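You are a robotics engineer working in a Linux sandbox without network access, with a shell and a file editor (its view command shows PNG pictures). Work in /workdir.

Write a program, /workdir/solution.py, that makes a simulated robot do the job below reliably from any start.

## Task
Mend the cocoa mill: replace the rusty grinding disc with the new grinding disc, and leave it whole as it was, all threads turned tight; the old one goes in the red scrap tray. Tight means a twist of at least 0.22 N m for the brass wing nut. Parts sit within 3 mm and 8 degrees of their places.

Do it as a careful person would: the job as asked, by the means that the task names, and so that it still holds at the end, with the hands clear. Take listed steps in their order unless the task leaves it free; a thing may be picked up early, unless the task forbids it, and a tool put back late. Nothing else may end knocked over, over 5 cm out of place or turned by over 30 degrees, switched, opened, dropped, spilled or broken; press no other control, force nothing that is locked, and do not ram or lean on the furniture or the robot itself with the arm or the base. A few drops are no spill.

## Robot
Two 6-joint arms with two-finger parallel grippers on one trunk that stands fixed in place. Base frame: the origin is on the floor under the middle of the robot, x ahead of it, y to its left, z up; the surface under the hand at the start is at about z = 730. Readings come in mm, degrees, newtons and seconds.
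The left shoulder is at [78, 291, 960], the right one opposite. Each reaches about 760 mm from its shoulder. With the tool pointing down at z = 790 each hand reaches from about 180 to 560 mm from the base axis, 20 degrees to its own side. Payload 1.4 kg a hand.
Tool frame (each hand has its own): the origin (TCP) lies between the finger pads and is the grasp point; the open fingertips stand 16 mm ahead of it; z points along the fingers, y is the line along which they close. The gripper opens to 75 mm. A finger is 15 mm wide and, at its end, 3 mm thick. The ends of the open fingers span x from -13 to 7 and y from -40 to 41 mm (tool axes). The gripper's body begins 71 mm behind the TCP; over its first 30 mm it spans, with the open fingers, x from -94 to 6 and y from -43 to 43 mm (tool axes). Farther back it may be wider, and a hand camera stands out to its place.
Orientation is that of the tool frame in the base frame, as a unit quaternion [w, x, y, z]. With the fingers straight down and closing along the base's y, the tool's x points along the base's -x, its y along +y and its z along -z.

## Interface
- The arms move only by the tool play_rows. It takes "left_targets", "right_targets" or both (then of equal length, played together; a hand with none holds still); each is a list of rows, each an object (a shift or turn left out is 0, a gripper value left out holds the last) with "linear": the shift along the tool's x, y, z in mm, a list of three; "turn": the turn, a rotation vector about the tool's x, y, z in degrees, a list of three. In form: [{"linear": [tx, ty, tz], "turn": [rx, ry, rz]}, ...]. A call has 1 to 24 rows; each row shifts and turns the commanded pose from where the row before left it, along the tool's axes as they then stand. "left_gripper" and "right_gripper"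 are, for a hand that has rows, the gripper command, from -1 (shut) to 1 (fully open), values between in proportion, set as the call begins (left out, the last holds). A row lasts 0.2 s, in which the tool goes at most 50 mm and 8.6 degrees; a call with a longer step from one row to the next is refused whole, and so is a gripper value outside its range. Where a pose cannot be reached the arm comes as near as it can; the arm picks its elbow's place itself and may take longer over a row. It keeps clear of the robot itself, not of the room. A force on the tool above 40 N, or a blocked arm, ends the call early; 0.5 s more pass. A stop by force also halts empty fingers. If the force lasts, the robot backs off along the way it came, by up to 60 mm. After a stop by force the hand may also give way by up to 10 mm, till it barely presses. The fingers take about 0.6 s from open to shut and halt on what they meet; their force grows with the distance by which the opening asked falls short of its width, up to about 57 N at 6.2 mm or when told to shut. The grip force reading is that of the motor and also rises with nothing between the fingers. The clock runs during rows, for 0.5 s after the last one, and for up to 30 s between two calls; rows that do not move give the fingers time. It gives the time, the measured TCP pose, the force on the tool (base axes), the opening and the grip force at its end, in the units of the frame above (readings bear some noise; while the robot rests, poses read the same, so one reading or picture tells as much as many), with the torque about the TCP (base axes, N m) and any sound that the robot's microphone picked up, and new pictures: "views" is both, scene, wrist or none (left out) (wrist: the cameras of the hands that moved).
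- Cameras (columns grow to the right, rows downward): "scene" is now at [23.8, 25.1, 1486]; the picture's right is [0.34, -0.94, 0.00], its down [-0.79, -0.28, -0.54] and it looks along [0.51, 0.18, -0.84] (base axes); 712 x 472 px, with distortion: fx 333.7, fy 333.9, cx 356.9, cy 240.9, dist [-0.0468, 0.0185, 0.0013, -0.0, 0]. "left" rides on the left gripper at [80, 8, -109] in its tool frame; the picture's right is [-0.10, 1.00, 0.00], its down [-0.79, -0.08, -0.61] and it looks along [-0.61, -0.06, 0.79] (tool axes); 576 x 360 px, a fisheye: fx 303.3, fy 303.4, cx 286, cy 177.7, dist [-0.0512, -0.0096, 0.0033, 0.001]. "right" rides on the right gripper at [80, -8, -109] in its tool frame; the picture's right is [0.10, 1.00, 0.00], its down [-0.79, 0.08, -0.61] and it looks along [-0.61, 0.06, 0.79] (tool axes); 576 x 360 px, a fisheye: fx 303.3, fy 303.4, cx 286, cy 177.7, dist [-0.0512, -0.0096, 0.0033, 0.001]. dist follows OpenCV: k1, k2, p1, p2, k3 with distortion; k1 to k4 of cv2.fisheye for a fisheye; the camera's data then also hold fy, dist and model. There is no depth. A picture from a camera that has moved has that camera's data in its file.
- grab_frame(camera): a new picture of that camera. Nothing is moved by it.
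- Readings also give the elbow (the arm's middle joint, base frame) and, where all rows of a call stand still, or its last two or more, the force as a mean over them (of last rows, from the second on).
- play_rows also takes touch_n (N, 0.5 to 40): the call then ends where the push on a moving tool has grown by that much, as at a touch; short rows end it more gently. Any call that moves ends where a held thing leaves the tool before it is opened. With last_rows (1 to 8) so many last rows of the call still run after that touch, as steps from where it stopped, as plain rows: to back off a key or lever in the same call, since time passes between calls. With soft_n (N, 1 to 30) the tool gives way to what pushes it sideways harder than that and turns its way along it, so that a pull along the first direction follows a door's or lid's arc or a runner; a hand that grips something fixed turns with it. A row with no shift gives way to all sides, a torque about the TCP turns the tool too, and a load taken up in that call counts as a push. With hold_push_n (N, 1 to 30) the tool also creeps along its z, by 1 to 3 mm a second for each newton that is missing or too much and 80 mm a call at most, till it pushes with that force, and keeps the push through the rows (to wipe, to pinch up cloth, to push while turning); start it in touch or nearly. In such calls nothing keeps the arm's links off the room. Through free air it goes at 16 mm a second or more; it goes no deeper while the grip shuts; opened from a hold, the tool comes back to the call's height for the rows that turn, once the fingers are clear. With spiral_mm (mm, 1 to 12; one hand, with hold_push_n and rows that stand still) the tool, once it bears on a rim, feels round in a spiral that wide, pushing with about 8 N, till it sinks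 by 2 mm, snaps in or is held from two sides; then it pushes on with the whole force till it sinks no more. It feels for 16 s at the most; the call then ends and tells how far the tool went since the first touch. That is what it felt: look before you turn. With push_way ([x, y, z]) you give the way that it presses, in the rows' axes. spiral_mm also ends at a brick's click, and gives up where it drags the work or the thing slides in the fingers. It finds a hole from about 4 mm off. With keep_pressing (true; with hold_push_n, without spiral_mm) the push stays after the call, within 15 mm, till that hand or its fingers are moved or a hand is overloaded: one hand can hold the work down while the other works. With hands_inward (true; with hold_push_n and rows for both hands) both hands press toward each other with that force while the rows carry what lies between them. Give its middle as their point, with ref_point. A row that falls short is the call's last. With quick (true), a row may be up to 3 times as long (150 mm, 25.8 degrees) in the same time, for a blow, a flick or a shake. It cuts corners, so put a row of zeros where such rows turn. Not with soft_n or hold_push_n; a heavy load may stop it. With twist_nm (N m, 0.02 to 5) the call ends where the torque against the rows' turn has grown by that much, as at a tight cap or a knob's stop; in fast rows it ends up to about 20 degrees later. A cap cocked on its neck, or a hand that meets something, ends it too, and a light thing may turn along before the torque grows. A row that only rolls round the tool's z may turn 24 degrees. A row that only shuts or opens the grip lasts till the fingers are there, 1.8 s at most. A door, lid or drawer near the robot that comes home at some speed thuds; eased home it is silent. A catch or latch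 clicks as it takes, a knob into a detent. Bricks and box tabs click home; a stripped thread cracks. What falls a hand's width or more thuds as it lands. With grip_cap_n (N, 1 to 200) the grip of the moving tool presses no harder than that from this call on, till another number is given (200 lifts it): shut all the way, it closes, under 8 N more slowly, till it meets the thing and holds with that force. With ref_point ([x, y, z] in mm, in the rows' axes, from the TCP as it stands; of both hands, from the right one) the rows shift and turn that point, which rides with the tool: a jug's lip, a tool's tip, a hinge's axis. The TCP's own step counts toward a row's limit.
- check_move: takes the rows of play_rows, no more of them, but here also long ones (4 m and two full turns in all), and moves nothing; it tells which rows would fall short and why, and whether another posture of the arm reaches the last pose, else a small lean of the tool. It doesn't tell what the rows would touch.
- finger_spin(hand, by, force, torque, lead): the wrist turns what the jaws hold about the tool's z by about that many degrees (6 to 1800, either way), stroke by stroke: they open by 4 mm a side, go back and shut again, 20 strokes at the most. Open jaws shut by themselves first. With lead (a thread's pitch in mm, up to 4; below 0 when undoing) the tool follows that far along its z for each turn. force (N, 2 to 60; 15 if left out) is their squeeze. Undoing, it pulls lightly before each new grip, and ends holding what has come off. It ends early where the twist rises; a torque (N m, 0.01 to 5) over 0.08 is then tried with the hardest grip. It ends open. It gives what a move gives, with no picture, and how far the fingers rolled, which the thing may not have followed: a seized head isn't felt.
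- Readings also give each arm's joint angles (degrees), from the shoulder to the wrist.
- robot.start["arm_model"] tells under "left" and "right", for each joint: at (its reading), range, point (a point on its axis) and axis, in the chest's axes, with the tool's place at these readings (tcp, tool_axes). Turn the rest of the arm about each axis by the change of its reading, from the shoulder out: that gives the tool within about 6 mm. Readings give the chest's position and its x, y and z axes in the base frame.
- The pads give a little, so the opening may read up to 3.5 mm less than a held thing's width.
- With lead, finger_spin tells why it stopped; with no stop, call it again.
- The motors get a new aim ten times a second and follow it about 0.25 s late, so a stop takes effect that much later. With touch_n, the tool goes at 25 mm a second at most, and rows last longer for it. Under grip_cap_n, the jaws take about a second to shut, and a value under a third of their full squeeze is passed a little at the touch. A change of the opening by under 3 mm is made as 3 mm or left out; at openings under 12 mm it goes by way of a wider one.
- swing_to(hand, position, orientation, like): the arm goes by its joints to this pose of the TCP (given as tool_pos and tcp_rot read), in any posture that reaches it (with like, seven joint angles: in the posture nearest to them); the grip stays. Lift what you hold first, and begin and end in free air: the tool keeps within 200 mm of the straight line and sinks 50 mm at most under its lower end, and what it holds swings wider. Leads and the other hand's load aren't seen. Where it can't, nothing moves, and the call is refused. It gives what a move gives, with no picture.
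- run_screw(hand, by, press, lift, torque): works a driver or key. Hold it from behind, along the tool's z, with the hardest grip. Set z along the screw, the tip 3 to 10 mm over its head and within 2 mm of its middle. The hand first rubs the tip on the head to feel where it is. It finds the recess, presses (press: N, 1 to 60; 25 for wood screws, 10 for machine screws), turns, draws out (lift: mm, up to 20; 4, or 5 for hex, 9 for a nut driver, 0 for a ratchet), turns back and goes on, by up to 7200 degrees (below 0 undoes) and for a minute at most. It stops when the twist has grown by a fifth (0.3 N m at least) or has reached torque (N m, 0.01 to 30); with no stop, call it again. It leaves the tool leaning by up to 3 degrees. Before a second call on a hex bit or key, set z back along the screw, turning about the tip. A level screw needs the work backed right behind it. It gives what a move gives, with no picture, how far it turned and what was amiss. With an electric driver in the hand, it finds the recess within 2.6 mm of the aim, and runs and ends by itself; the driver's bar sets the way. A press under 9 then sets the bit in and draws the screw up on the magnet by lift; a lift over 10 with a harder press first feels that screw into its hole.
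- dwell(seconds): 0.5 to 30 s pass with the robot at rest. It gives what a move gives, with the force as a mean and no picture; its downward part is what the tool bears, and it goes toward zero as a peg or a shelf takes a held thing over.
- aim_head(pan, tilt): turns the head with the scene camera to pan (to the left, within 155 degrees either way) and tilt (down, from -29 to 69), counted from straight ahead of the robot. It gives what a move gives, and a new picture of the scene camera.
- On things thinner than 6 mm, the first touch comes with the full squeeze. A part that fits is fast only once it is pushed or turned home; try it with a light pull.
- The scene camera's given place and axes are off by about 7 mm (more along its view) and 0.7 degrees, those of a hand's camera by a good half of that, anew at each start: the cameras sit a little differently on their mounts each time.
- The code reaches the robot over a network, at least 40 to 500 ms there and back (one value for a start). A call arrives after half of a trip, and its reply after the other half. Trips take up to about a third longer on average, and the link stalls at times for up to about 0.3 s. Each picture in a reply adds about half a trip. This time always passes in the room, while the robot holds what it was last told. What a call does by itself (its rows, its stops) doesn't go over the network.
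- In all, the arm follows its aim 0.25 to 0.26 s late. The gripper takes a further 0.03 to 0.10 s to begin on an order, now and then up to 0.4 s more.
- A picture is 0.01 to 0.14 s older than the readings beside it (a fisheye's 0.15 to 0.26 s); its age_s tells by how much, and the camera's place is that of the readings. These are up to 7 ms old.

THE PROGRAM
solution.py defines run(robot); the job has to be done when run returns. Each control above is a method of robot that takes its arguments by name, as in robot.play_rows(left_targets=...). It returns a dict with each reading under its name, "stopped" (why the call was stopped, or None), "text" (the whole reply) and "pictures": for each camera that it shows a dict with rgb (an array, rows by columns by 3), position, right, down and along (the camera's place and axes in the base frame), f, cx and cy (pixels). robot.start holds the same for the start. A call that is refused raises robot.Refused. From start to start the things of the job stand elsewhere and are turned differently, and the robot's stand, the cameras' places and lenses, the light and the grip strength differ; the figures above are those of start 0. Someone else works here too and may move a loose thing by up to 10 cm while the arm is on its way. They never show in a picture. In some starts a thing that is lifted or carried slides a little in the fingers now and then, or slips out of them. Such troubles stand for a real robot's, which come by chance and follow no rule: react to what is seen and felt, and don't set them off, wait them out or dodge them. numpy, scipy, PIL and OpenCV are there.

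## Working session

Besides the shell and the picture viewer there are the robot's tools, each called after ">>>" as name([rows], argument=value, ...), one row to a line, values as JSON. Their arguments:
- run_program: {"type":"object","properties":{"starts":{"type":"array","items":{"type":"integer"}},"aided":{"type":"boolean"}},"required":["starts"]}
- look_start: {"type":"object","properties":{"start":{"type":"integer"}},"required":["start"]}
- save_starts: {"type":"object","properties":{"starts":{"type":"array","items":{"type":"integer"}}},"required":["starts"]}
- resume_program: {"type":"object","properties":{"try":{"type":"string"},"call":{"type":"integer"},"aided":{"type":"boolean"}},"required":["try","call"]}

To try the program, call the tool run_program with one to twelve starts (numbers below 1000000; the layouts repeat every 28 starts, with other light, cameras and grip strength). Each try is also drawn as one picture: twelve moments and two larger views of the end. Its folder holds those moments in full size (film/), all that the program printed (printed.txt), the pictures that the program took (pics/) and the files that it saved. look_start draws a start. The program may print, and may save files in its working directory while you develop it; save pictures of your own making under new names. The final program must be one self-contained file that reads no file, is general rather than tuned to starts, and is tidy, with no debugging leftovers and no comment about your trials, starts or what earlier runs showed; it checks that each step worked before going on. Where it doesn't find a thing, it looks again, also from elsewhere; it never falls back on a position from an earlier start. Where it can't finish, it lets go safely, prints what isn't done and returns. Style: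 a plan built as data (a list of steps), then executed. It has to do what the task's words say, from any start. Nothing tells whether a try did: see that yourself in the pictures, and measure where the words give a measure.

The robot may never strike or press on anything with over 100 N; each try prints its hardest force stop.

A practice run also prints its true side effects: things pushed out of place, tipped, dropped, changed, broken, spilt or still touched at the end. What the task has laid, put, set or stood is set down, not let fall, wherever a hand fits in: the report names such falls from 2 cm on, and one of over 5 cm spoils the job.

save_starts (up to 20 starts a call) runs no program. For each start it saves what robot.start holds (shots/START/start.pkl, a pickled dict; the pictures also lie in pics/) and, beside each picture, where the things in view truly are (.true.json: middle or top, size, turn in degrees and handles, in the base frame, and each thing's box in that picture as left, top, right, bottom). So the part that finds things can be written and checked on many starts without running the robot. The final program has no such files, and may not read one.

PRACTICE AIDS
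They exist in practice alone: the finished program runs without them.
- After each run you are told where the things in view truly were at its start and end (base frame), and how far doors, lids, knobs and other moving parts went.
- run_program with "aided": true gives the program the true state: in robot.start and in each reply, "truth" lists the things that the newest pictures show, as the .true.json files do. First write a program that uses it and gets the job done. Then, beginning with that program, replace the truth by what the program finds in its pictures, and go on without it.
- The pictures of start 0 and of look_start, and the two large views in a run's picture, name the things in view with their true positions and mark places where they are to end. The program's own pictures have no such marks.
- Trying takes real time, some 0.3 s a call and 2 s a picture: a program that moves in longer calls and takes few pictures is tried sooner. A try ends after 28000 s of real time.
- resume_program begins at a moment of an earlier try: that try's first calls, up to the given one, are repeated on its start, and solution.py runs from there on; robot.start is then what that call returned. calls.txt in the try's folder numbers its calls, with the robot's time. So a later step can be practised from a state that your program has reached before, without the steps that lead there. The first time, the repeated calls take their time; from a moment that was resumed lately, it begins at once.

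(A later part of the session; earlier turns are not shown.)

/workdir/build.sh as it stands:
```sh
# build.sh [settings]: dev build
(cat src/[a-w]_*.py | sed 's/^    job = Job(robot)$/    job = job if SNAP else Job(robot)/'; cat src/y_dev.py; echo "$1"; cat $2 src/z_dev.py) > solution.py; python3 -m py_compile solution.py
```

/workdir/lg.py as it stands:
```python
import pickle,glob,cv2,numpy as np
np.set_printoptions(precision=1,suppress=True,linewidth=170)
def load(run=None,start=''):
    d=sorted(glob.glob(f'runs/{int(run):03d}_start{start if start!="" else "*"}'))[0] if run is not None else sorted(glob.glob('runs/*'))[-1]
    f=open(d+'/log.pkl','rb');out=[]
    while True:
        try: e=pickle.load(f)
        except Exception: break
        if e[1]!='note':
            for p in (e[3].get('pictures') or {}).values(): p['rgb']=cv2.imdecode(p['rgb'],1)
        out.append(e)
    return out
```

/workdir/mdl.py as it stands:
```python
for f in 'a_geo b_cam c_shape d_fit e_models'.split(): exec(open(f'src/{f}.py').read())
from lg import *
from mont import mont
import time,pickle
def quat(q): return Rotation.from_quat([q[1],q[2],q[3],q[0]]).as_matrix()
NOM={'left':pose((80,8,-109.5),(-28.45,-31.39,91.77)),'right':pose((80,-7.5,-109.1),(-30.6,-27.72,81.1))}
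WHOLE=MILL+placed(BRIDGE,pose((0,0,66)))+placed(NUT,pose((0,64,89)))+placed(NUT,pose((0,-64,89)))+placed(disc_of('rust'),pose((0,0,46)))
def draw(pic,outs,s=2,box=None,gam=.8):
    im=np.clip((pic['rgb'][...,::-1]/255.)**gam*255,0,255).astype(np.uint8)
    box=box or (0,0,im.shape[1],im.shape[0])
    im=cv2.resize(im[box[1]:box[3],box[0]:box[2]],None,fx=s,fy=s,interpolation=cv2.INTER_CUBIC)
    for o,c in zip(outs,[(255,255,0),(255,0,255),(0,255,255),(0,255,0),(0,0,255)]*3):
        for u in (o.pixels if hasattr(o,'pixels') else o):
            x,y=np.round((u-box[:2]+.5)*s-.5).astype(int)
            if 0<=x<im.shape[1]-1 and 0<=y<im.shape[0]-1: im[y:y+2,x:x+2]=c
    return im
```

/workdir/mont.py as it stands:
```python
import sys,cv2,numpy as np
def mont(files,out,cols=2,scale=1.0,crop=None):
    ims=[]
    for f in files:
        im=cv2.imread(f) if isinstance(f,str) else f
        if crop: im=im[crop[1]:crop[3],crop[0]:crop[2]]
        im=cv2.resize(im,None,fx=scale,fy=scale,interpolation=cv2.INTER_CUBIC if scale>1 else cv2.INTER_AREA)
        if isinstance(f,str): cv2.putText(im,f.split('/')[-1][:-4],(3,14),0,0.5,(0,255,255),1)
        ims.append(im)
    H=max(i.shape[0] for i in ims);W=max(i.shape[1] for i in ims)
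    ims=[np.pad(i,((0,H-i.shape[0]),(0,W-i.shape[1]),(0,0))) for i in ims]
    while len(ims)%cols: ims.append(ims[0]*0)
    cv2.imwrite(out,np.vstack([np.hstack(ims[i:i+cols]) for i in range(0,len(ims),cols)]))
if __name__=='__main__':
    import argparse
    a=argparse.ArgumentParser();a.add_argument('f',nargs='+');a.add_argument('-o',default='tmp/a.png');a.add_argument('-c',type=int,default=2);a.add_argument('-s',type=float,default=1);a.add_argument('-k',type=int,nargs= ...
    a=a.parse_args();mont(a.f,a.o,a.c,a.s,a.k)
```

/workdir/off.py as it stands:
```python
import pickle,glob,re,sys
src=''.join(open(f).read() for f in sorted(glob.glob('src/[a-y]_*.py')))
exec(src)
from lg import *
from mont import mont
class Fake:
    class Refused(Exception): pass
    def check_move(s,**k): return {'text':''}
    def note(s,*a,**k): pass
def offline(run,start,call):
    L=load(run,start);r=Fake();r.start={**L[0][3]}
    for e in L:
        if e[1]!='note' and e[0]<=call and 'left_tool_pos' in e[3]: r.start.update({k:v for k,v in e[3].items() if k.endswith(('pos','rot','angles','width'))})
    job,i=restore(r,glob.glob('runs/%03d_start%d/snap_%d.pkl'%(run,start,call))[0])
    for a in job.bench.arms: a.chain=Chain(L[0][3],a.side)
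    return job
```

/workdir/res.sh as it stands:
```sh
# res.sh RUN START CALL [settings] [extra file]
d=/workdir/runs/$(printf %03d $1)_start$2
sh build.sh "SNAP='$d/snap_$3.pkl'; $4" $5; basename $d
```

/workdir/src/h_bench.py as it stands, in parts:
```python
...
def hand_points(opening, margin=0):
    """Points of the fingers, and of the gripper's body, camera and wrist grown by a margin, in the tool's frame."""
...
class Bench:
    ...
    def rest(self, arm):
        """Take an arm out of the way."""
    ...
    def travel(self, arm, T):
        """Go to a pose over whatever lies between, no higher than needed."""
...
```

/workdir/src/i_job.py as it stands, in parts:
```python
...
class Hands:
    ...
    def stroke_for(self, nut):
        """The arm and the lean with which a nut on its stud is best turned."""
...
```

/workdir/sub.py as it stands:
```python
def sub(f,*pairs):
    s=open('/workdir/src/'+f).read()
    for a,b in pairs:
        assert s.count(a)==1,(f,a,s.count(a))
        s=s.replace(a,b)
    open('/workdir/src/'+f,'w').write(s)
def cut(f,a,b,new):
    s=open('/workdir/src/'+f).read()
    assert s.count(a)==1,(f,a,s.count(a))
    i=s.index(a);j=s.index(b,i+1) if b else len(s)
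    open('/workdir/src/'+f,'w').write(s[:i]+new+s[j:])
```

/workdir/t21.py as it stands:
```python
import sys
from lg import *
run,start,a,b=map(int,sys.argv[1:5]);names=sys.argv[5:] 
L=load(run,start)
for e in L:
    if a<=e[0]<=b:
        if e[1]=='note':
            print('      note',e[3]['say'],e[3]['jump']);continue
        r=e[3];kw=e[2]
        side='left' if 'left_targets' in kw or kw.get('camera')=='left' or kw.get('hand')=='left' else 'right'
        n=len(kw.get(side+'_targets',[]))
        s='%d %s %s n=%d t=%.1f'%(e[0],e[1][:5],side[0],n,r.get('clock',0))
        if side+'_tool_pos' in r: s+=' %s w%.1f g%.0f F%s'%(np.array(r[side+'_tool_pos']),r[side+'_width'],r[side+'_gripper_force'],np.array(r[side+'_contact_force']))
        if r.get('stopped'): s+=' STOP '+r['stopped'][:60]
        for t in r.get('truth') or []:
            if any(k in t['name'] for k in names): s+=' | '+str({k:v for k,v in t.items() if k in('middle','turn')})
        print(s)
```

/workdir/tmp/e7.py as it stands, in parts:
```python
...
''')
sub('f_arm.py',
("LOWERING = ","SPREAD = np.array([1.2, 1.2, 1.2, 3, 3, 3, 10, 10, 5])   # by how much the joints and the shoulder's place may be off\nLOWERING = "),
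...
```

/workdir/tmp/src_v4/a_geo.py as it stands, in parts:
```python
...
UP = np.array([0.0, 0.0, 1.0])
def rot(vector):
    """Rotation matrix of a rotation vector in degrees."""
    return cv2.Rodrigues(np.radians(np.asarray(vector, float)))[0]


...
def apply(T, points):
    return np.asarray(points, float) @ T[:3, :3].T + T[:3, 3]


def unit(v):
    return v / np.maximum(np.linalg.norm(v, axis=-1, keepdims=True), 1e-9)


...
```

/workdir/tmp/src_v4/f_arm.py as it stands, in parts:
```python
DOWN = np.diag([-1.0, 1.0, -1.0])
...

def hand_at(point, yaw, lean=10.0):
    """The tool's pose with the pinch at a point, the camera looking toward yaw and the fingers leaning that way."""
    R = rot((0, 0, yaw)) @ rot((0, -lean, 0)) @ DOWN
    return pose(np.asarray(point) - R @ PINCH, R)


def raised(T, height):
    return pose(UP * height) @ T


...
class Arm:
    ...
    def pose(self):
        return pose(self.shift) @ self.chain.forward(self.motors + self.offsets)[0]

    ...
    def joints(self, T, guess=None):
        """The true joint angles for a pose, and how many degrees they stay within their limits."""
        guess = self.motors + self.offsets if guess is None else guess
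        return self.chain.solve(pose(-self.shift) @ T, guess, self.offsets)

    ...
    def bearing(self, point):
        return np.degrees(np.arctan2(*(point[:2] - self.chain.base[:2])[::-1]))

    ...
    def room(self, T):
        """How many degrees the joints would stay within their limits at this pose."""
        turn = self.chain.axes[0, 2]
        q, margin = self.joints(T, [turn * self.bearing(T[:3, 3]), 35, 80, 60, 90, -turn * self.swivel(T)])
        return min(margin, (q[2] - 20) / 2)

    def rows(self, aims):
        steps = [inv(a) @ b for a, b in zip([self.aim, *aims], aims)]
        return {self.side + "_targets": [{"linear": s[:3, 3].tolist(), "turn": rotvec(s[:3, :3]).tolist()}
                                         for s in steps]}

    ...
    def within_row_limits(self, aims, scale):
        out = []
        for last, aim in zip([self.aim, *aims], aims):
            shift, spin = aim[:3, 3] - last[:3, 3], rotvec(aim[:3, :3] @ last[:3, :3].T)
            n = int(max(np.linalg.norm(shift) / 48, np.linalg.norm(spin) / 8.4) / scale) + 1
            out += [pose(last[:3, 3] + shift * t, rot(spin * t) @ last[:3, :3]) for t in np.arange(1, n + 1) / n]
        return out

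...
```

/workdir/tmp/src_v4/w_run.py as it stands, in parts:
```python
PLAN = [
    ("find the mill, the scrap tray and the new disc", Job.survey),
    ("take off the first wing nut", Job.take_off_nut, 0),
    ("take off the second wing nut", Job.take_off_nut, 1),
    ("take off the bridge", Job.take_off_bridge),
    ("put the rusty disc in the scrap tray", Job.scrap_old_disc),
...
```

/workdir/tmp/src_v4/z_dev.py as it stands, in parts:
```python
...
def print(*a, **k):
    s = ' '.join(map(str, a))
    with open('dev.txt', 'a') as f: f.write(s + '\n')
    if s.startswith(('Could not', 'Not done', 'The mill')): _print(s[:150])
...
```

View /workdir/runs/031_start22/film.png

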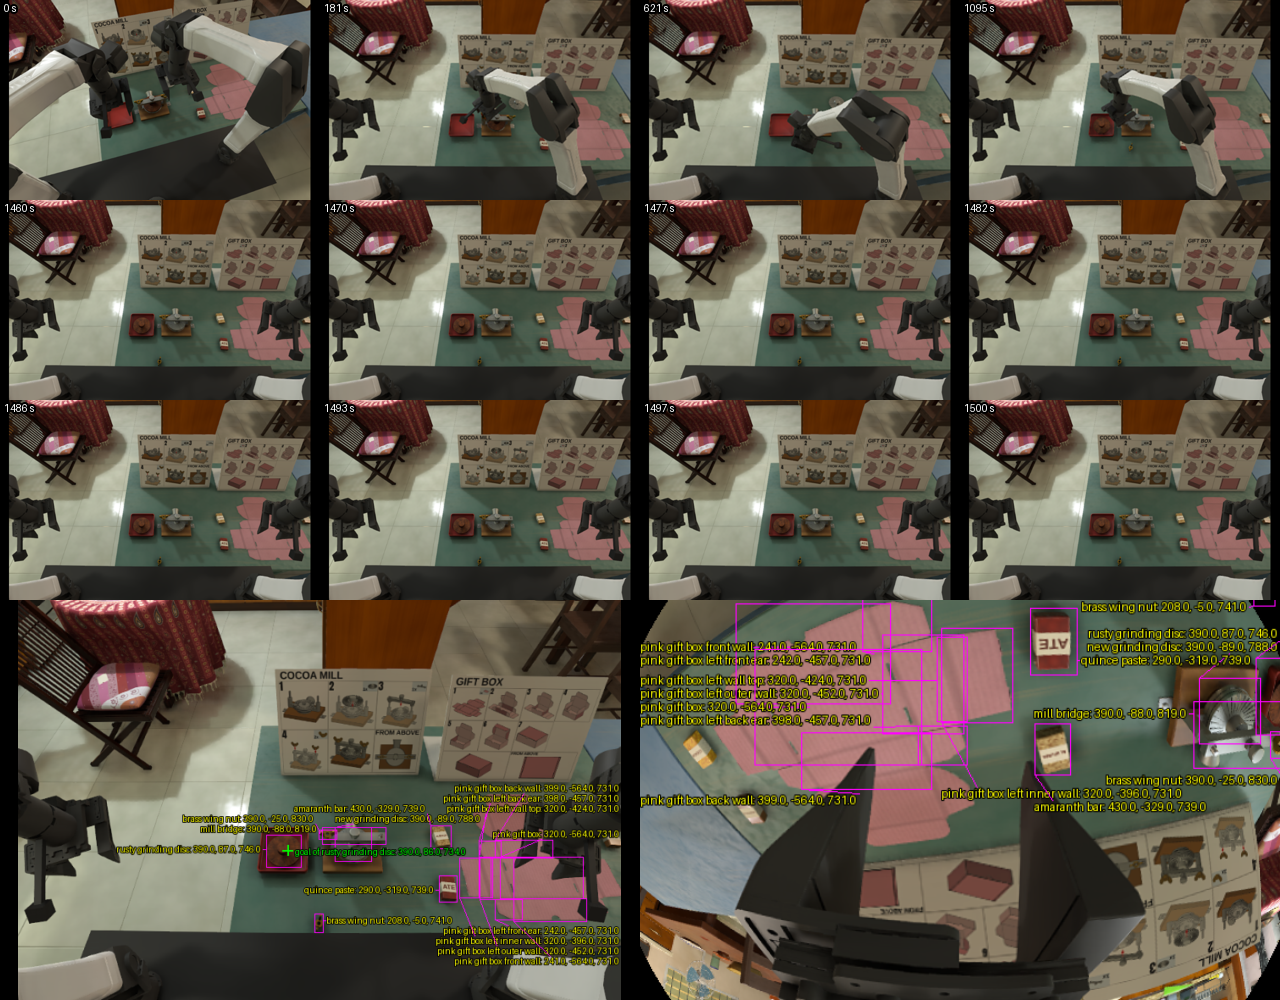

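```bash
cd /workdir && cat > t31.py <<'E'
from off import *
np.set_printoptions(precision=1,suppress=True,linewidth=170)
job=offline(31,27,12);b=job.bench
for arm in b.arms: arm.goal=arm.pose
for nut in b.nuts:
    centre=apply(nut.pose,UP*nut.pinch);print(nut.name,centre)
    for arm in b.arms:
        print(' ',arm.side,'dist %.0f'%np.linalg.norm(centre[:2]-arm.chain.base[:2]),arm.chain.base)
        for lean in (5,10,15,20,25,30):
            print('   lean',lean,'h8',[round(arm.room(hand_at(centre+UP*8,arm.bearing(centre)+s,lean))) for s in (-90,-45,0,45,90)],'h45',[round(arm.room(hand_at(centre+UP*45,arm.bearing(centre)+s,lean))) for s in (-90,-45,0,45,90)])
    a,l=job.hands.stroke_for(nut);print(a.side,l)
E
python3 t31.py; python3 t21.py 31 24 384 452 | cut -c1-120
```

```text
first wing nut [496.8  24.2 836. ]
  left dist 516 [ 60.1 300.  919.2]
   lean 5 h8 [2, -121, -131, -120, 2] h45 [-99, -261, -380, -260, -98]
   lean 10 h8 [2, 4, 4, 4, 2] h45 [-100, -84, -77, -83, -99]
   lean 15 h8 [1, 12, 15, 12, 1] h45 [-104, 7, 10, 7, -102]
   lean 20 h8 [-1, 18, 22, 18, -1] h45 [-111, 14, 18, 14, -110]
   lean 25 h8 [-28, 22, 27, 22, -27] h45 [-122, 19, 24, 19, -121]
   lean 30 h8 [-44, 26, 31, 26, -44] h45 [-141, 23, 29, 23, -140]
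  right dist 544 [  59.9 -300.   919.2]
   lean 5 h8 [-218, -432, -461, -431, -218] h45 [-378, -519, -535, -519, -377]
   lean 10 h8 [-218, -196, -168, -196, -218] h45 [-422, -370, -366, -369, -421]
   lean 15 h8 [-220, -86, -28, -86, -220] h45 [-424, -64, -118, -65, -423]
   lean 20 h8 [-224, 6, 13, 6, -224] h45 [-426, -53, 8, -52, -425]
   lean 25 h8 [-247, 14, 20, 14, -230] h45 [-426, 9, 17, 9, -425]
   lean 30 h8 [-255, 19, 26, 19, -254] h45 [-424, 15, 23, 15, -424]
left 10
second wing nut [ 496.5 -103.8  836. ]
  left dist 595 [ 60.1 300.  919.2]
   lean 5 h8 [-585, -650, -658, -649, -585] h45 [-641, -657, -651, -657, -641]
   lean 10 h8 [-586, -582, -581, -582, -585] h45 [-641, -639, -638, -638, -641]
   lean 15 h8 [-586, -502, -430, -501, -585] h45 [-641, -569, -551, -568, -641]
   lean 20 h8 [-586, -319, -198, -319, -585] h45 [-640, -479, -303, -478, -640]
   lean 25 h8 [-585, -387, -74, -342, -585] h45 [-640, -271, -143, -270, -640]
   lean 30 h8 [-584, -109, 11, -108, -584] h45 [-639, -177, 5, -177, -639]
  right dist 479 [  59.9 -300.   919.2]
   lean 5 h8 [19, 15, 13, 15, 19] h45 [11, 9, 8, 9, 11]
   lean 10 h8 [18, 20, 20, 20, 18] h45 [10, 16, 16, 16, 10]
   lean 15 h8 [18, 24, 25, 24, 18] h45 [10, 20, 22, 20, 10]
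   lean 20 h8 [17, 27, 30, 27, 17] h45 [9, 24, 27, 24, 9]
   lean 25 h8 [16, 30, 34, 30, 16] h45 [8, 28, 32, 28, 8]
   lean 30 h8 [14, 33, 38, 33, 14] h45 [6, 31, 36, 31, 6]
right 10
384 check r n=4 t=0.0
385 play_ r n=2 t=818.8 [ 245.2 -403.9  954.8] w52.1 g0 F[ 2.8 -1.6  1.6]
386 play_ r n=24 t=824.4 [ 428.1 -220.4  867.9] w52.1 g0 F[-5.3 -1.   0.2]
387 play_ r n=21 t=829.4 [575.5 -81.7 808.2] w52.1 g0 F[-10.   -4.7   0. ]
388 grab_ r n=0 t=0.0
      note 0.60/166 new disc 0.65 [2.7 7.6 1.4]
389 play_ r n=5 t=831.9 [572.1 -89.8 775.6] w52.1 g0 F[-0.1  1.   1.9]
390 grab_ r n=0 t=0.0
      note 0.55/141 new disc 0.53 [-0.6  3.7  0.3]
391 play_ r n=12 t=835.8 [573.3 -97.3 772.3] w52.1 g0 F[-3.  -0.5  2.4]
392 grab_ r n=0 t=0.0
      note 0.56/123 new disc 0.54 [ 0.1  0.1 -0.2]
393 play_ r n=6 t=838.6 [575.  -96.5 760.4] w52.1 g0 F[1.2 1.2 3.6]
394 grab_ r n=0 t=0.0
      note 0.59/91 new disc 0.49 [ 1.3 -2.   0.3]
395 play_ r n=12 t=842.5 [575.8 -95.1 761.3] w52.1 g0 F[-2.6 -1.5  1.9]
396 grab_ r n=0 t=0.0
      note 0.63/97 new disc 0.50 [-2.3 -0.3 -0.5]
397 play_ r n=12 t=846.5 [575.2 -93.3 760.9] w52.1 g0 F[ 0.5 -0.4  2. ]
398 grab_ r n=0 t=0.0
      note 0.59/93 new disc 0.50 [2.  0.2 0.5]
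399 play_ r n=4 t=849.0 [575.3 -93.8 760.5] w29.3 g50 F[-3.  -0.1  4. ]
400 play_ r n=9 t=851.5 [573.6 -94.7 774.6] w29.3 g50 F[-0.4 -0.5 -6.9]
401 grab_ r n=0 t=0.0
      note 0.53/130 held 0.62 [-1.5 -0.9 -1.9]
402 check r n=4 t=0.0
403 play_ r n=24 t=858.3 [434.7  63.4 879.4] w29.3 g50 F[-0.2  0.  -1.2]
404 play_ r n=2 t=859.4 [435.   64.1 879.2] w29.3 g50 F[ 0.4 -0.2 -1.7]
405 grab_ r n=0 t=0.0
      note 0.65/142 held 0.58 [-1.5 -5.8 -0.9]
406 play_ r n=8 t=862.7 [437.   69.  854.9] w29.3 g50 F[-0.2 -0.6 -0.8]
407 grab_ r n=0 t=0.0
      note 0.65/189 held 0.61 [ 0.4 -0.5  0.2]
408 play_ r n=8 t=865.8 [436.   69.5 830.7] w29.3 g50 F[-0.7  1.2 -1.5]
409 grab_ r n=0 t=0.0
      note 0.64/283 held 0.62 [-0.4  0.5 -0. ]
410 play_ r n=11 t=869.6 [436.7  66.8 829.7] w29.3 g50 F[ 0.5 -0.7 -2.2]
411 grab_ r n=0 t=0.0
      note 0.64/294 held 0.60 [ 0.8 -0.6 -0.4]
412 play_ r n=12 t=873.7 [435.   66.  827.1] w29.3 g50 F[ 0.6 -0.2 -2.2]
413 grab_ r n=0 t=0.0
      note 0.65/309 held 0.61 [-0.2 -0.2 -0. ]
414 play_ r n=12 t=877.6 [437.3  66.3 831.4] w29.3 g50 F[ 0.2 -0.2 -0.2]
415 grab_ r n=0 t=0.0
      note 0.65/283 held 0.62 [0.1 0.1 0.4]
416 play_ r n=11 t=881.5 [435.7  67.  828.2] w29.3 g50 F[-0.7 -1.2 -0.9]
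417 grab_ r n=0 t=0.0
      note 0.65/297 held 0.61 [-0.   0.1 -0. ]
418 play_ r n=18 t=886.8 [434.9  67.6 822.3] w29.3 g50 F[-0.2 -2.6  1.7]
419 grab_ r n=0 t=0.0
      note 0.65/316 held 0.64 [ 0.1 -0.2  0.4]
420 play_ r n=4 t=889.2 [435.3  66.6 821.8] w29.3 g50 F[4.4 2.4 3. ]
421 play_ r n=4 t=890.8 [435.1  66.8 822.3] w29.3 g50 F[6.2 2.5 4. ]
422 play_ r n=4 t=892.4 [434.7  66.4 822.4] w29.3 g50 F[5.4 2.8 3.7]
423 play_ r n=4 t=893.9 [434.3  66.7 822.5] w29.3 g50 F[5.5 2.8 3.8]
424 play_ r n=4 t=895.4 [434.1  66.8 823. ] w29.3 g50 F[7.1 2.9 4.1]
425 play_ r n=4 t=897.0 [433.7  66.8 823.2] w29.3 g50 F[5.9 2.9 3.1]
426 play_ r n=4 t=898.6 [433.1  66.9 823.2] w29.3 g50 F[5.1 3.8 4.3]
427 play_ r n=4 t=900.1 [433.   66.9 823.3] w29.3 g50 F[5.4 3.1 3.7]
428 play_ r n=4 t=901.7 [432.5  67.3 823. ] w29.3 g50 F[4.8 3.2 3.9]
429 play_ r n=4 t=903.2 [432.4  67.5 822.9] w29.3 g50 F[5.8 3.5 4.2]
430 play_ r n=4 t=904.8 [432.   67.7 822.9] w29.3 g50 F[3.9 2.2 2.8]
431 play_ r n=4 t=906.3 [431.7  68.  822.8] w29.3 g50 F[4.  2.4 3.2]
432 play_ r n=4 t=907.8 [431.6  68.1 822.5] w29.3 g50 F[2.8 1.3 2.7]
433 play_ r n=4 t=909.4 [431.1  68.6 821.9] w29.3 g50 F[-1.5 -2.1  0.5]
434 play_ r n=4 t=910.9 [430.8  68.6 821. ] w29.3 g50 F[-6.1 -7.4  1.4]
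435 play_ r n=4 t=912.5 [430.6  69.1 819.8] w29.3 g50 F[-6.3 -7.5  3.5]
436 grab_ r n=0 t=0.0
      note 0.65/410 held 0.68 [1.  1.9 1.1]
437 play_ r n=6 t=915.5 [429.2  65.9 826.5] w29.3 g50 F[ 0.7  0.  -7.6]
438 play_ r n=2 t=916.6 [430.9  64.5 828.4] w29.3 g50 F[ 7.2  7.1 -5.3]
439 grab_ r n=0 t=0.0
      note 0.65/389 held 0.64 [-3.7  1.7 -4.1]
440 play_ r n=6 t=919.5 [434.4  64.3 826. ] w29.3 g50 F[ 2.   1.7 -1.1]
441 grab_ r n=0 t=0.0
      note 0.66/385 held 0.67 [0.6 0.8 2.2]
442 play_ r n=12 t=923.6 [434.   64.4 830.5] w29.3 g50 F[-0.1  0.7 -1.5]
443 grab_ r n=0 t=0.0
      note 0.66/380 held 0.64 [ 0.5 -0.5  0.4]
444 play_ r n=12 t=927.6 [433.5  66.3 830.3] w29.3 g50 F[ 0.8 -0.4  0. ]
445 grab_ r n=0 t=0.0
      note 0.65/380 held 0.64 [-0.   0.3  0.1]
446 play_ r n=12 t=931.7 [433.8  66.9 828.4] w29.3 g50 F[-0.3  0.6 -0.8]
447 grab_ r n=0 t=0.0
      note 0.66/377 held 0.65 [-0.4  0.2 -0. ]
448 play_ r n=18 t=936.9 [433.3  66.7 821.3] w29.3 g50 F[-0.2  0.1  4. ]
449 grab_ r n=0 t=0.0
      note 0.65/394 held 0.68 [ 0.3 -0.2  0.6]
450 play_ r n=4 t=939.4 [430.6  68.8 820.1] w29.3 g50 F[-6.4 -6.7  4.3]
451 grab_ r n=0 t=0.0
      note 0.64/399 held 0.68 [ 2.7 -1.9  0.9]
452 play_ r n=6 t=942.4 [429.1  69.  829. ] w29.3 g50 F[ 0.4 -0.5 -6.2]
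```

```bash
cd /workdir && cat > t32.py <<'E'
from off import *
np.set_printoptions(precision=1,suppress=True,linewidth=170)
job=offline(31,27,12);b=job.bench;arm=b.arms[0]
print(arm.chain.limits.T)
for z in (836,844,862,890):
  for lean,out in ((10,0),(10,4),(10,8),(10,12)):
    row=[]
    for d in (490,500,510,520,530,540,550):
        p=np.r_[arm.chain.base[:2]+d*np.array([np.cos(-.6),np.sin(-.6)]),z]
        T=hand_at(p,arm.bearing(p)+90,lean)
        ax=unit(np.cross(p-arm.chain.base,UP))
        T=pose(p,ax*out)@pose(-p)@T
        q,m=arm.joints(T,[arm.bearing(p)*arm.chain.axes[0,2],35,80,60,90,-90*arm.chain.axes[0,2]])
        row.append('%d:%4.0f(e%2.0f)'%(d,max(m,-99),q[2]))
    print(z,out,*row)
E
python3 t32.py; python3 t21.py 31 24 556 582 | cut -c1-120
```

```text
[[-148.  -88.    2.  -88.    2. -118.]
 [ 173.  118.  175.   88.  178.  118.]]
836 0 490:  17(e53) 500:  14(e46) 510:   9(e37) 520:   1(e20) 530: -96(e15) 540: -99(e134) 550: -99(e15)
836 4 490:  26(e63) 500:  23(e57) 510:  20(e51) 520:  17(e44) 530:  12(e34) 540: -35(e15) 550: -99(e15)
836 8 490:  29(e71) 500:  29(e67) 510:  29(e62) 520:  27(e56) 530:  24(e50) 540:  20(e42) 550:  15(e31)
836 12 490:  29(e79) 500:  29(e75) 510:  29(e71) 520:  29(e66) 530:  29(e61) 540:  29(e55) 550:  28(e48)
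844 0 490:  15(e51) 500:  12(e44) 510:   7(e34) 520: -33(e15) 530: -99(e15) 540: -54(e15) 550: -99(e15)
844 4 490:  24(e62) 500:  22(e56) 510:  19(e50) 520:  15(e42) 530:  10(e31) 540: -52(e15) 550: -99(e15)
844 8 490:  29(e70) 500:  29(e66) 510:  28(e61) 520:  25(e55) 530:  22(e48) 540:  18(e40) 550:  12(e28)
844 12 490:  29(e78) 500:  29(e74) 510:  29(e70) 520:  29(e65) 530:  29(e60) 540:  29(e54) 550:  26(e47)
862 0 490:  11(e48) 500:   7(e39) 510:   1(e27) 520: -75(e15) 530: -99(e166) 540: -99(e15) 550: -99(e15)
862 4 490:  20(e59) 500:  18(e53) 510:  15(e46) 520:  10(e37) 530:   3(e21) 540: -92(e15) 550: -99(e15)
862 8 490:  29(e68) 500:  26(e63) 510:  24(e58) 520:  21(e51) 530:  18(e44) 540:  14(e35) 550: -29(e15)
862 12 490:  29(e76) 500:  29(e71) 510:  29(e67) 520:  29(e62) 530:  28(e57) 540:  25(e50) 550:  22(e43)
890 0 490:   4(e39) 500:  -2(e27) 510: -72(e15) 520: -71(e47) 530: -99(e15) 540: -99(e15) 550: -99(e15)
890 4 490:  14(e53) 500:  11(e46) 510:   7(e37) 520:   0(e23) 530: -88(e15) 540: -99(e116) 550: -99(e15)
890 8 490:  23(e63) 500:  21(e57) 510:  18(e51) 520:  15(e44) 530:  10(e35) 540: -24(e15) 550: -99(e15)
890 12 490:  29(e71) 500:  29(e67) 510:  27(e62) 520:  25(e57) 530:  22(e50) 540:  18(e43) 550:  14(e33)
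556 play_ r n=2 t=1128.4 [ 239.  -409.2  954.3] w52.1 g0 F[-1.  -0.8  0.4]
557 play_ r n=24 t=1134.1 [ 356.5 -188.7  839.3] w52.1 g0 F[-4.2 -2.5  0.5]
558 play_ r n=12 t=1137.2 [ 405.5 -108.4  796.6] w52.1 g0 F[-4.1 -3.1  0.6]
559 grab_ r n=0 t=0.0
      note 0.61/219 new disc 0.57 [-0.6 -2.3 -4.2]
560 play_ r n=5 t=1139.8 [ 404.3 -104.9  768.3] w52.1 g0 F[ 0.5 -1.3  2.6]
561 grab_ r n=0 t=0.0
      note 0.61/162 new disc 0.52 [-0.   1.4  0.2]
562 play_ r n=11 t=1143.7 [ 407.6 -104.6  769.4] w52.1 g0 F[-0.5 -1.1  2.5]
563 grab_ r n=0 t=0.0
      note 0.62/163 new disc 0.54 [-0.3 -0.1 -0.1]
564 play_ r n=6 t=1146.6 [ 408.5 -104.5  756.5] w52.1 g0 F[-1.1 -0.7  2.1]
565 grab_ r n=0 t=0.0
      note 0.60/145 new disc 0.54 [-0.6  0.5 -0. ]
566 play_ r n=4 t=1149.4 [ 408.6 -104.8  756.3] w29.3 g50 F[ 0.6 -0.5  5.6]
567 play_ r n=8 t=1151.8 [ 413.6 -102.4  783.7] w29.3 g50 F[ 1.9  0.8 -6.8]
568 grab_ r n=0 t=0.0
      note 0.58/260 held 0.61 [-2.3 -2.7  2.2]
569 check r n=4 t=0.0
570 play_ r n=23 t=1158.3 [436.1  73.8 885.1] w29.3 g50 F[-5.2 -5.5 -5.3]
571 grab_ r n=0 t=0.0
      note 0.44/194 held 0.56 [0. 0. 0.]
572 play_ r n=3 t=1160.9 [435.9  73.7 887.6] w29.3 g49 F[-5.6 -5.  -5.1]
573 play_ r n=3 t=1162.3 [435.9  73.8 887.6] w29.3 g50 F[-5.5 -5.9 -5.2]
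574 play_ r n=3 t=1163.6 [435.9  73.9 887.6] w29.3 g50 F[-5.7 -5.  -5.1]
575 play_ r n=3 t=1165.0 [435.9  73.9 887.7] w29.3 g50 F[-5.3 -5.2 -3.9]
576 play_ r n=3 t=1166.4 [435.9  74.  887.7] w29.3 g50 F[-4.6 -4.8 -4.1]
577 play_ r n=3 t=1167.8 [436.   74.1 887.7] w29.3 g50 F[-5.  -3.9 -4.7]
578 play_ r n=3 t=1169.1 [436.   74.1 887.7] w29.3 g50 F[-4.1 -4.2 -4.4]
579 play_ r n=3 t=1170.5 [436.   74.2 887.7] w29.3 g50 F[-4.3 -5.2 -3.7]
580 play_ r n=3 t=1171.8 [436.6  75.3 881.1] w29.3 g49 F[ 8.1  7.1 -2.4]
581 play_ r n=3 t=1173.1 [436.   75.6 876.9] w29.3 g50 F[ 9.6  7.8 -2.3]
582 play_ r n=3 t=1174.5 [435.7  75.  872.3] w29.3 g50 F[ 9.3  8.9 -2.2]
```

```bash
cd /workdir && cat t16.py; python3 t16.py 31 24 565 568 571 2>&1 | tail -3; cat src/x8.py
```

```text
from mdl import *
import sys
L=load(int(sys.argv[1]),int(sys.argv[2]));calls=[int(a) for a in sys.argv[3:]]
SH={'mill':MILL,'new disc':disc_of('steel'),'rusty disc':disc_of('rust'),'bridge':BRIDGE,'first wing nut':NUT,'second wing nut':NUT,'scrap tray':TRAY}
pics={e[0]:e[3]['pictures'] for e in L if e[1]=='grab_frame'}
ims=[]
for e in L:
    if e[1]=='note' and e[2]=='look' and e[0] in calls:
        k=e[3];p=pics[e[0]][k['side']];lens=Lens(p)
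        sc={n:(SH[n],k['world']@T) for n,T in k['poses'].items() if T is not None}
        F=(fingers(k['width']),k['X'])
        outs=[Outline(lens,*sc[n],[F]+[v for m,v in sc.items() if m!=n]) for n in sc]
        im=draw(p,outs,2,(60,0,500,360));cv2.putText(im,'%d %s'%(e[0],k['say']),(3,16),0,.55,(0,255,255),1);ims.append(im)
        print(e[0],k['say'],k['jump'])
mont(ims,'tmp/a.png',2,1 if len(ims)<=4 else .7)
565 0.60/145 new disc 0.54 [-0.6  0.5 -0. ]
568 0.58/260 held 0.61 [-2.3 -2.7  2.2]
571 0.44/194 held 0.56 [0. 0. 0.]
def right_test(job):
    b,h=job.bench,job.hands
    rng=np.random.default_rng(SEED+int(b.mill.pose[0,3]*100))
    def truth(thing):
        tr=[t for t in b.robot.truth if thing.name.split()[-1] in t['name'] and thing.name[:3] in t['name']+'fir sec']
        return [(t['centre'],t['tilt']) for t in sorted(tr,key=lambda t:np.linalg.norm(t['centre']-thing.pose[:3,3]))[:1]]
    for k,name in enumerate(DROPS):
        thing=[t for t in b.things if t.name.startswith(name)][0]
        if thing.lost or thing.askew: continue
        try:
            arm=h.take(thing,b.free_places)
            a=arm.pinch; tgt=b.at(rng.uniform(-64,64),0)[:3,3] if np.linalg.norm((a-b.mill.pose[:3,3])[:2])>90 else b.place_for(arm,thing,inv(thing.in_hand),b.free_places)[:3,3]
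            p=a+(tgt-a)*rng.uniform(*FRAC); p[2]=TABLE_Z+thing.pinch+rng.uniform(*HIGH)
            T=hand_at(p,heading(arm.pose),10);T=pose(p,rng.normal(0,TILT,3))@pose(-p)@T
            b.travel(arm,T);arm.grip(75);h.let_go(arm);thing.lost=True
        except (Trouble,b.robot.Refused) as t: print('Could not drop',name,t)
        any(succeeds(b.robot,'recover',job.recover) for _ in range(2))
        print('The mill: drop',b.robot.n,name,thing.pose[:3,3],'tilt %.0f pitch %.0f'%(slant(thing.pose[:3,2]),90-slant(thing.pose[:3,1])),truth(thing))
        for _ in range(5):
            if thing.lost or not thing.askew: break
            snapshot(job,STEP)
            succeeds(b.robot,'right it',lambda:h.set_aside(h.take(thing,b.free_places)))
            any(succeeds(b.robot,'recover',job.recover) for _ in range(2))
            print('The mill:   now',b.robot.n,name,thing.pose[:3,3],'tilt %.0f'%slant(thing.pose[:3,2]),truth(thing))
PLAN[STEP:]=[('drop',right_test)]
```

View /workdir/tmp/a.png

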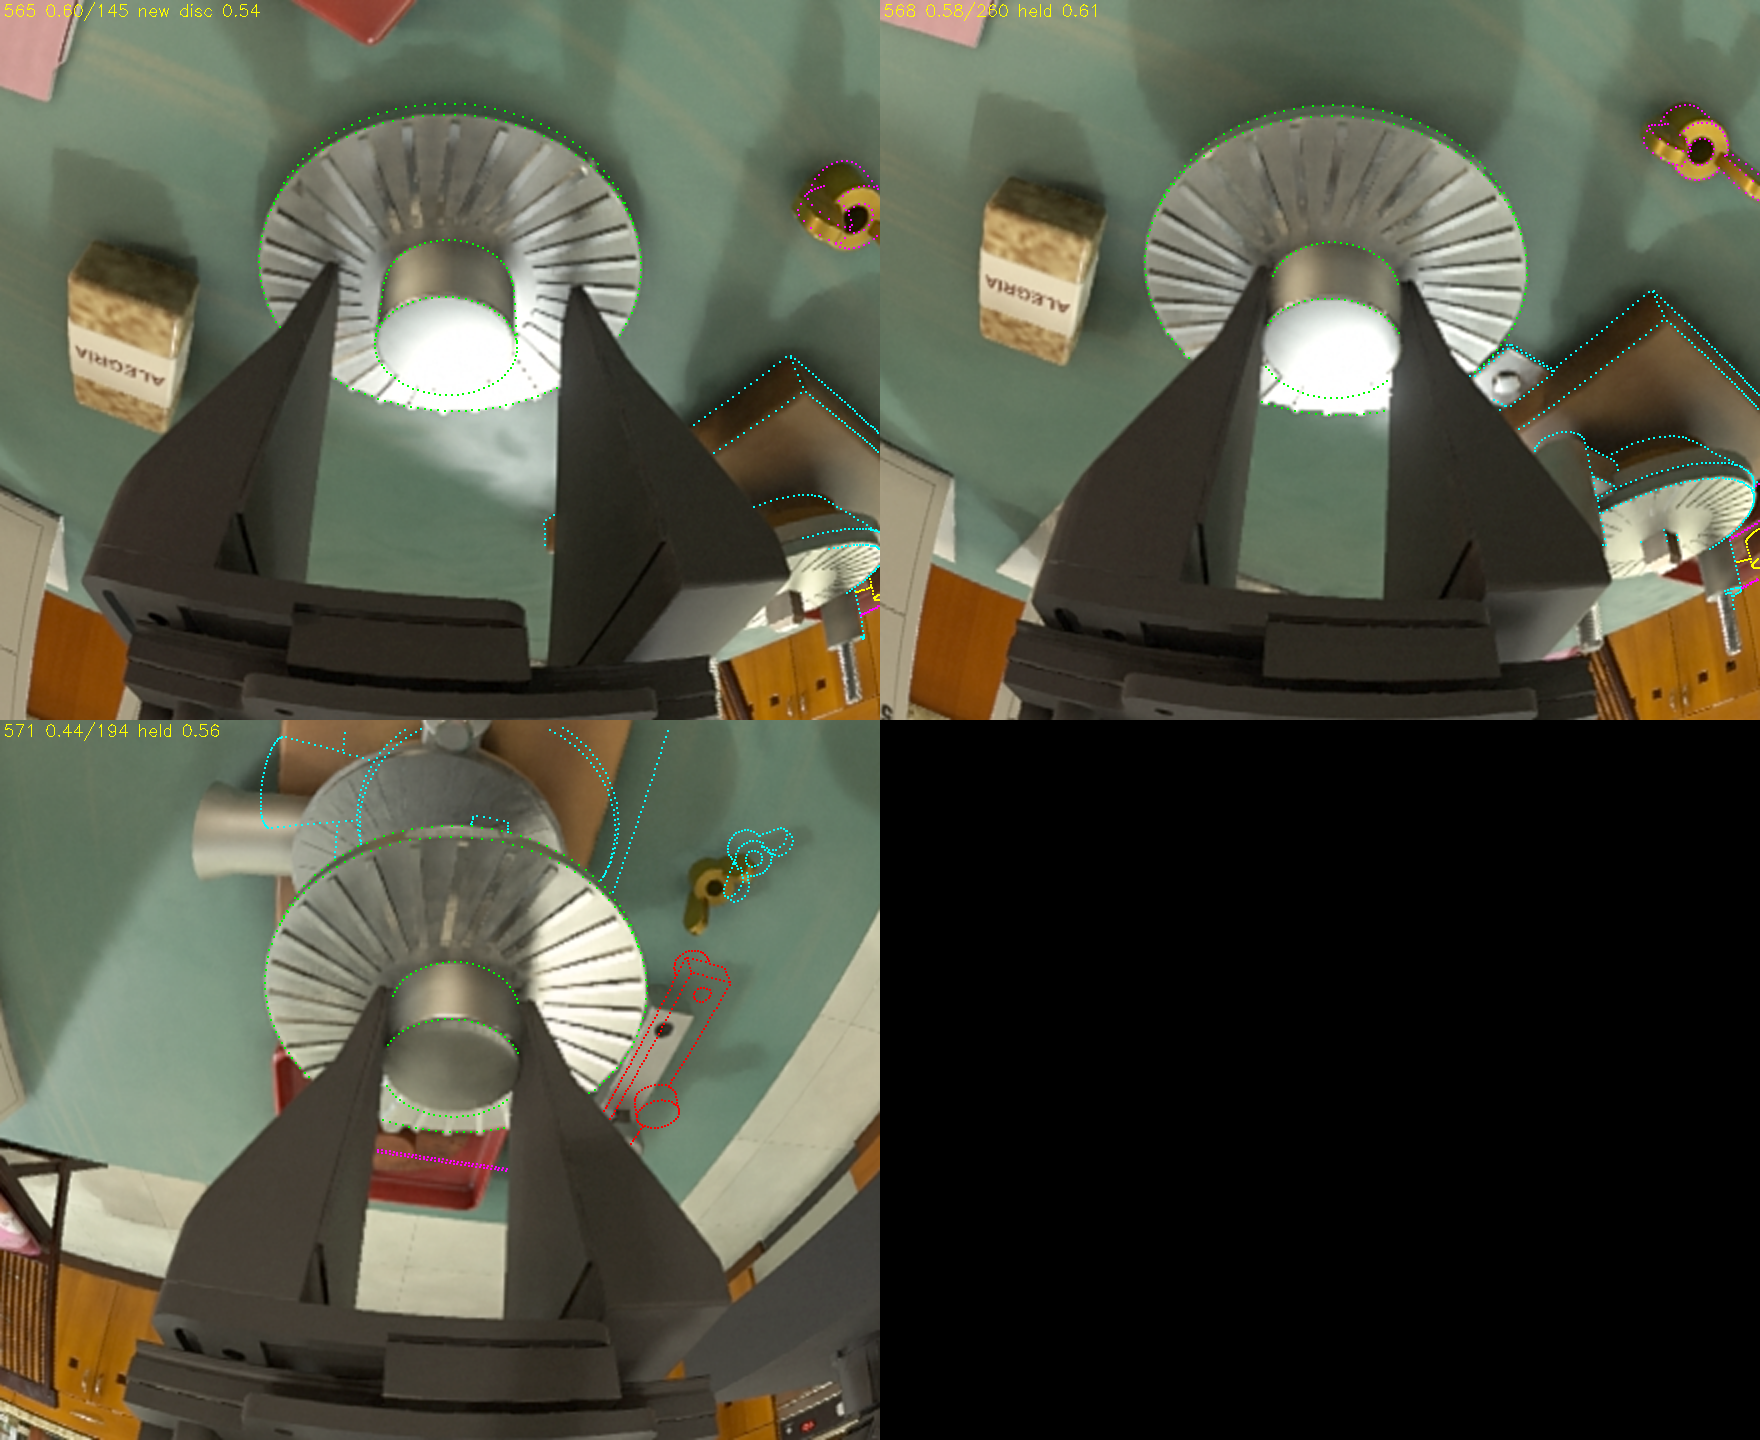

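```bash
cd /workdir && cp -r src tmp/src_v5 && cat > src/x12.py <<'E'
def probe(job):
    b=job.bench
    for arm in b.arms:
        b.rest(arm)
    for arm in b.arms:
        s=np.sign(arm.chain.base[1])
        for y in (0,-s*100,s*120):
          for yaw in (0,-s*45,-s*90,-s*135):
            row=[]
            for x in (230,210,190,170,150):
                T=hand_at((x,y,747),yaw,10)
                poses=[raised(T,200),raised(T,100),T]
                t=b.robot.check_move(**arm.rows(poses))['text']
                row.append('%d:%s(%.0f)'%(x,'no' if 'short' in t else 'ok',arm.room(T)))
                if 'short' in t: last=t
            print('The mill',arm.side,y,yaw,*row)
    print('The mill',last[:140]);print('The mill',last[140:280])
PLAN[8:]=[('probe',probe)]
E
sh res.sh 31 22 686 "STOP=True" src/x12.py; ls runs/031_start22/snap* runs/031_start26/snap*
```

```text
031_start22
runs/031_start22/snap_0.pkl
runs/031_start22/snap_12.pkl
runs/031_start22/snap_142.pkl
runs/031_start22/snap_285.pkl
runs/031_start22/snap_315.pkl
runs/031_start22/snap_354.pkl
runs/031_start22/snap_435.pkl
runs/031_start22/snap_482.pkl
runs/031_start22/snap_686.pkl
runs/031_start26/snap_0.pkl
runs/031_start26/snap_12.pkl
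runs/031_start26/snap_142.pkl
runs/031_start26/snap_288.pkl
runs/031_start26/snap_321.pkl
runs/031_start26/snap_363.pkl
runs/031_start26/snap_419.pkl
runs/031_start26/snap_466.pkl
runs/031_start26/snap_636.pkl
runs/031_start26/snap_831.pkl
runs/031_start26/snap_854.pkl
```

>>> resume_program(try="031_start22", call=686, aided=true)

```text
start 22: the program ran to its end; ended at 1460 s after 123 calls; force stops 0; side effects: none; picture: runs/032_start22/film.png
truly, at the start (base frame, mm): new grinding disc middle [532.0, -217.0, 742.0], turned 143.0 degrees; mill bridge middle [390.0, -89.0, 819.0], turned -90.0 degrees; brass wing nut middle [390.0, -25.0, 830.0], turned -90.0 degrees; brass wing nut middle [390.0, -153.0, 830.0], turned -90.0 degrees; rusty grinding disc middle [390.0, -89.0, 788.0], turned -90.0 degrees; red scrap tray top [390.0, 86.0, 734.0], turned -90.0 degrees; red scrap tray middle [390.0, 86.0, 741.0], turned -90.0 degrees; quince paste middle [290.0, -319.0, 739.0], turned 174.0 degrees; amaranth bar middle [430.0, -329.0, 739.0], turned -173.0 degrees; pink gift box left inner wall middle [320.0, -396.0, 731.0], turned to 0.0 degrees (shut 90.0, open 0.0); pink gift box left wall top middle [320.0, -424.0, 731.0], turned to 0.0 degrees (shut 90.0, open 0.0); pink gift box left outer wall middle [320.0, -452.0, 731.0], turned to -0.0 degrees (shut 90.0, open 0.0); pink gift box left front ear middle [242.0, -457.0, 731.0], turned to -0.0 degrees (shut 90.0, open 0.0); pink gift box left back ear middle [398.0, -457.0, 731.0], turned to 0.0 degrees (shut 90.0, open 0.0); pink gift box left lid wing middle [480.0, -467.0, 731.0], turned to 0.0 degrees (shut 90.0, open 0.0)
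truly, at the end (base frame, mm): new grinding disc middle [390.0, -89.0, 788.0], turned -177.0 degrees; mill bridge middle [390.0, -88.0, 819.0], turned -90.0 degrees; brass wing nut middle [390.0, -25.0, 830.0], turned -87.0 degrees; brass wing nut middle [273.0, -59.0, 741.0], turned -20.0 degrees; rusty grinding disc middle [390.0, 87.0, 746.0], turned -74.0 degrees; red scrap tray top [390.0, 86.0, 734.0], turned -90.0 degrees; pink gift box left front ear middle [242.0, -457.0, 731.0], turned to -0.0 degrees (shut 90.0, open 0.0); pink gift box left inner wall middle [320.0, -396.0, 731.0], turned to 0.0 degrees (shut 90.0, open 0.0); pink gift box left wall top middle [320.0, -424.0, 731.0], turned to 0.0 degrees (shut 90.0, open 0.0); quince paste middle [290.0, -319.0, 739.0], turned 174.0 degrees; pink gift box left outer wall middle [320.0, -452.0, 731.0], turned to -0.0 degrees (shut 90.0, open 0.0); pink gift box left back ear middle [398.0, -457.0, 731.0], turned to 0.0 degrees (shut 90.0, open 0.0); pink gift box front wall middle [241.0, -564.0, 731.0], turned to 0.0 degrees (shut 90.0, open 0.0); pink gift box middle [320.0, -564.0, 731.0], turned -90.0 degrees; amaranth bar middle [430.0, -329.0, 739.0], turned -173.0 degrees; pink gift box back wall middle [399.0, -564.0, 731.0], turned to -0.0 degrees (shut 90.0, open 0.0)
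truly, parts that move: pink gift box left inner wall turns from 90 (shut) to 0 (open) degrees: 0 at the start, 0 to 0 on the way, 0 at the end; pink gift box left wall top turns from 90 (shut) to 0 (open) degrees: 0 at the start, 0 to 0 on the way, 0 at the end; pink gift box left outer wall turns from 90 (shut) to 0 (open) degrees: -0 at the start, -0 to -0 on the way, -0 at the end; pink gift box left front ear turns from 90 (shut) to 0 (open) degrees: -0 at the start, -0 to -0 on the way, -0 at the end; pink gift box left back ear turns from 90 (shut) to 0 (open) degrees: 0 at the start, 0 to 0 on the way, 0 at the end; pink gift box left lid wing turns from 90 (shut) to 0 (open) degrees: 0 at the start, 0 to 0 on the way, 0 at the end; pink gift box front wall turns from 90 (shut) to 0 (open) degrees: 0 at the start, 0 to 0 on the way, 0 at the end; pink gift box back wall turns from 90 (shut) to 0 (open) degrees: -0 at the start, -0 to -0 on the way, -0 at the end
The mill left 0 0 230:no(48) 210:no(49) 190:no(50) 170:no(50) 150:no(47)
The mill left 0 -45.0 230:no(48) 210:no(49) 190:no(50) 170:no(51) 150:no(50)
The mill left 0 -90.0 230:ok(48) 210:no(49) 190:no(50) 170:no(51) 150:no(50)
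The mill left 0 -135.0 230:no(45) 210:no(48) 190:no(50) 170:no(51) 150:no(51)
The mill left -100.0 0 230:no(33) 210:no(35) 190:no(36) 170:no(37) 150:no(38)
The mill left -100.0 -45.0 230:no(34) 210:no(35) 190:no(36) 170:no(37) 150:no(38)
The mill left -100.0 -90.0 230:ok(34) 210:no(35) 190:no(36) 170:no(37) 150:no(38)
The mill left -100.0 -135.0 230:no(33) 210:no(35) 190:no(36) 170:no(37) 150:no(38)
The mill left 120.0 0 230:no(34) 210:no(31) 190:no(28) 170:no(25) 150:no(23)
The mill left 120.0 -45.0 230:no(34) 210:no(30) 190:no(27) 170:no(25) 150:no(23)
The mill left 120.0 -90.0 230:ok(34) 210:no(31) 190:no(28) 170:no(25) 150:no(23)
The mill left 120.0 -135.0 230:no(32) 210:no(31) 190:no(28) 170:no(25) 150:no(23)
The mill right 0 0 230:no(48) 210:no(50) 190:no(51) 170:no(49) 150:no(45)
The mill right 0 45.0 230:no(49) 210:no(50) 190:no(51) 170:no(51) 150:no(49)
The mill right 0 90.0 230:ok(48) 210:no(50) 190:no(51) 170:no(51) 150:no(49)
The mill right 0 135.0 230:no(47) 210:no(50) 190:no(51) 170:no(51) 150:no(50)
The mill right 100.0 0 230:no(34) 210:no(35) 190:no(37) 170:no(38) 150:no(38)
The mill right 100.0 45.0 230:no(34) 210:no(36) 190:no(37) 170:no(38) 150:no(39)
The mill right 100.0 90.0 230:ok(34) 210:no(36) 190:no(37) 170:no(38) 150:no(39)
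The mill right 100.0 135.0 230:no(34) 210:no(35) 190:no(37) 170:no(38) 150:no(38)
The mill right -120.0 0 230:no(33) 210:no(30) 190:no(27) 170:no(24) 150:no(22)
The mill right -120.0 45.0 230:no(33) 210:no(30) 190:no(27) 170:no(24) 150:no(22)
The mill right -120.0 90.0 230:ok(33) 210:no(30) 190:no(27) 170:no(24) 150:no(22)
The mill right -120.0 135.0 230:no(33) 210:no(30) 190:no(27) 170:no(24) 150:no(22)
The mill right hand would fall short: row 2, 3 (row 2: the arm would meet the robot's body; short by 24.0 mm and 0.0 degrees; no clear posture reache
The mill s the last pose from here)
The mill is mended.
```

```bash
cd /workdir && python3 - <<'E'
from sub import *
sub('f_arm.py',('''def hand_at(point, yaw, lean=10.0):
    """The tool's pose with the pinch at a point, the camera looking toward yaw and the fingers leaning that way."""
    R = rot((0, 0, yaw)) @ rot((0, -lean, 0)) @ DOWN
''','''def hand_at(point, yaw, lean=10.0, roll=0.0):
    """The tool's pose with the pinch at a point and the camera looking toward yaw.

    The fingers point that way by lean, and to the left of it by roll."""
    R = rot((0, 0, yaw)) @ rot((roll, 0, 0)) @ rot((0, -lean, 0)) @ DOWN
'''))
E
cat > src/x12.py <<'E'
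def probe(job):
    b=job.bench
    arm=b.arms[1];b.rest(arm);b.rest(b.arms[0])
    def ok(T):
        return 'short' not in b.robot.check_move(**arm.rows([pose((100,0,0))@T,T]))['text']
    def edge(f,lo=100,hi=300):
        for _ in range(6):
            m=(lo+hi)/2
            if ok(f(m)): hi=m
            else: lo=m
        return hi
    print('The mill z',*['%d:%.0f'%(z,edge(lambda x:hand_at((x,0,z),90,0))) for z in (747,790,830,860,890,920,950)])
    print('The mill y',*['%d:%.0f'%(y,edge(lambda x:hand_at((x,y,747),90,0))) for y in (150,-150,-220)])
    for yaw,lean,roll in ((90,10,8),(90,10,16),(0,-12,0),(0,-28,0),(0,-34,0),(45,-20,0),(45,-20,16),(70,-12,16),(115,10,16),(135,24,0)):
        x=edge(lambda x:hand_at((x,0,747),yaw,lean,roll))
        P=apply(hand_at((x,0,747),yaw,lean,roll),hand_points(64))
        print('The mill',yaw,lean,roll,'x %.0f model %.0f at z %.0f'%(x,P[:,0].min(),P[P[:,0].argmin(),2]))
    T=hand_at((300,-150,900),30,10);b.travel(arm,T)
    r=b.robot.play_rows(**arm.rows(arm.within_row_limits([hand_at((290,-150,850),30,10),hand_at((200,-150,850),30,10)],1)))
    t=r['text'];print('The mill',r['stopped'])
    for k in range(0,420,140): print('The mill',t[k:k+140].replace('\n',' | '))
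PLAN[8:]=[('probe',probe)]
E
sh res.sh 31 22 686 "STOP=True" src/x12.py
```

```text
031_start22
```

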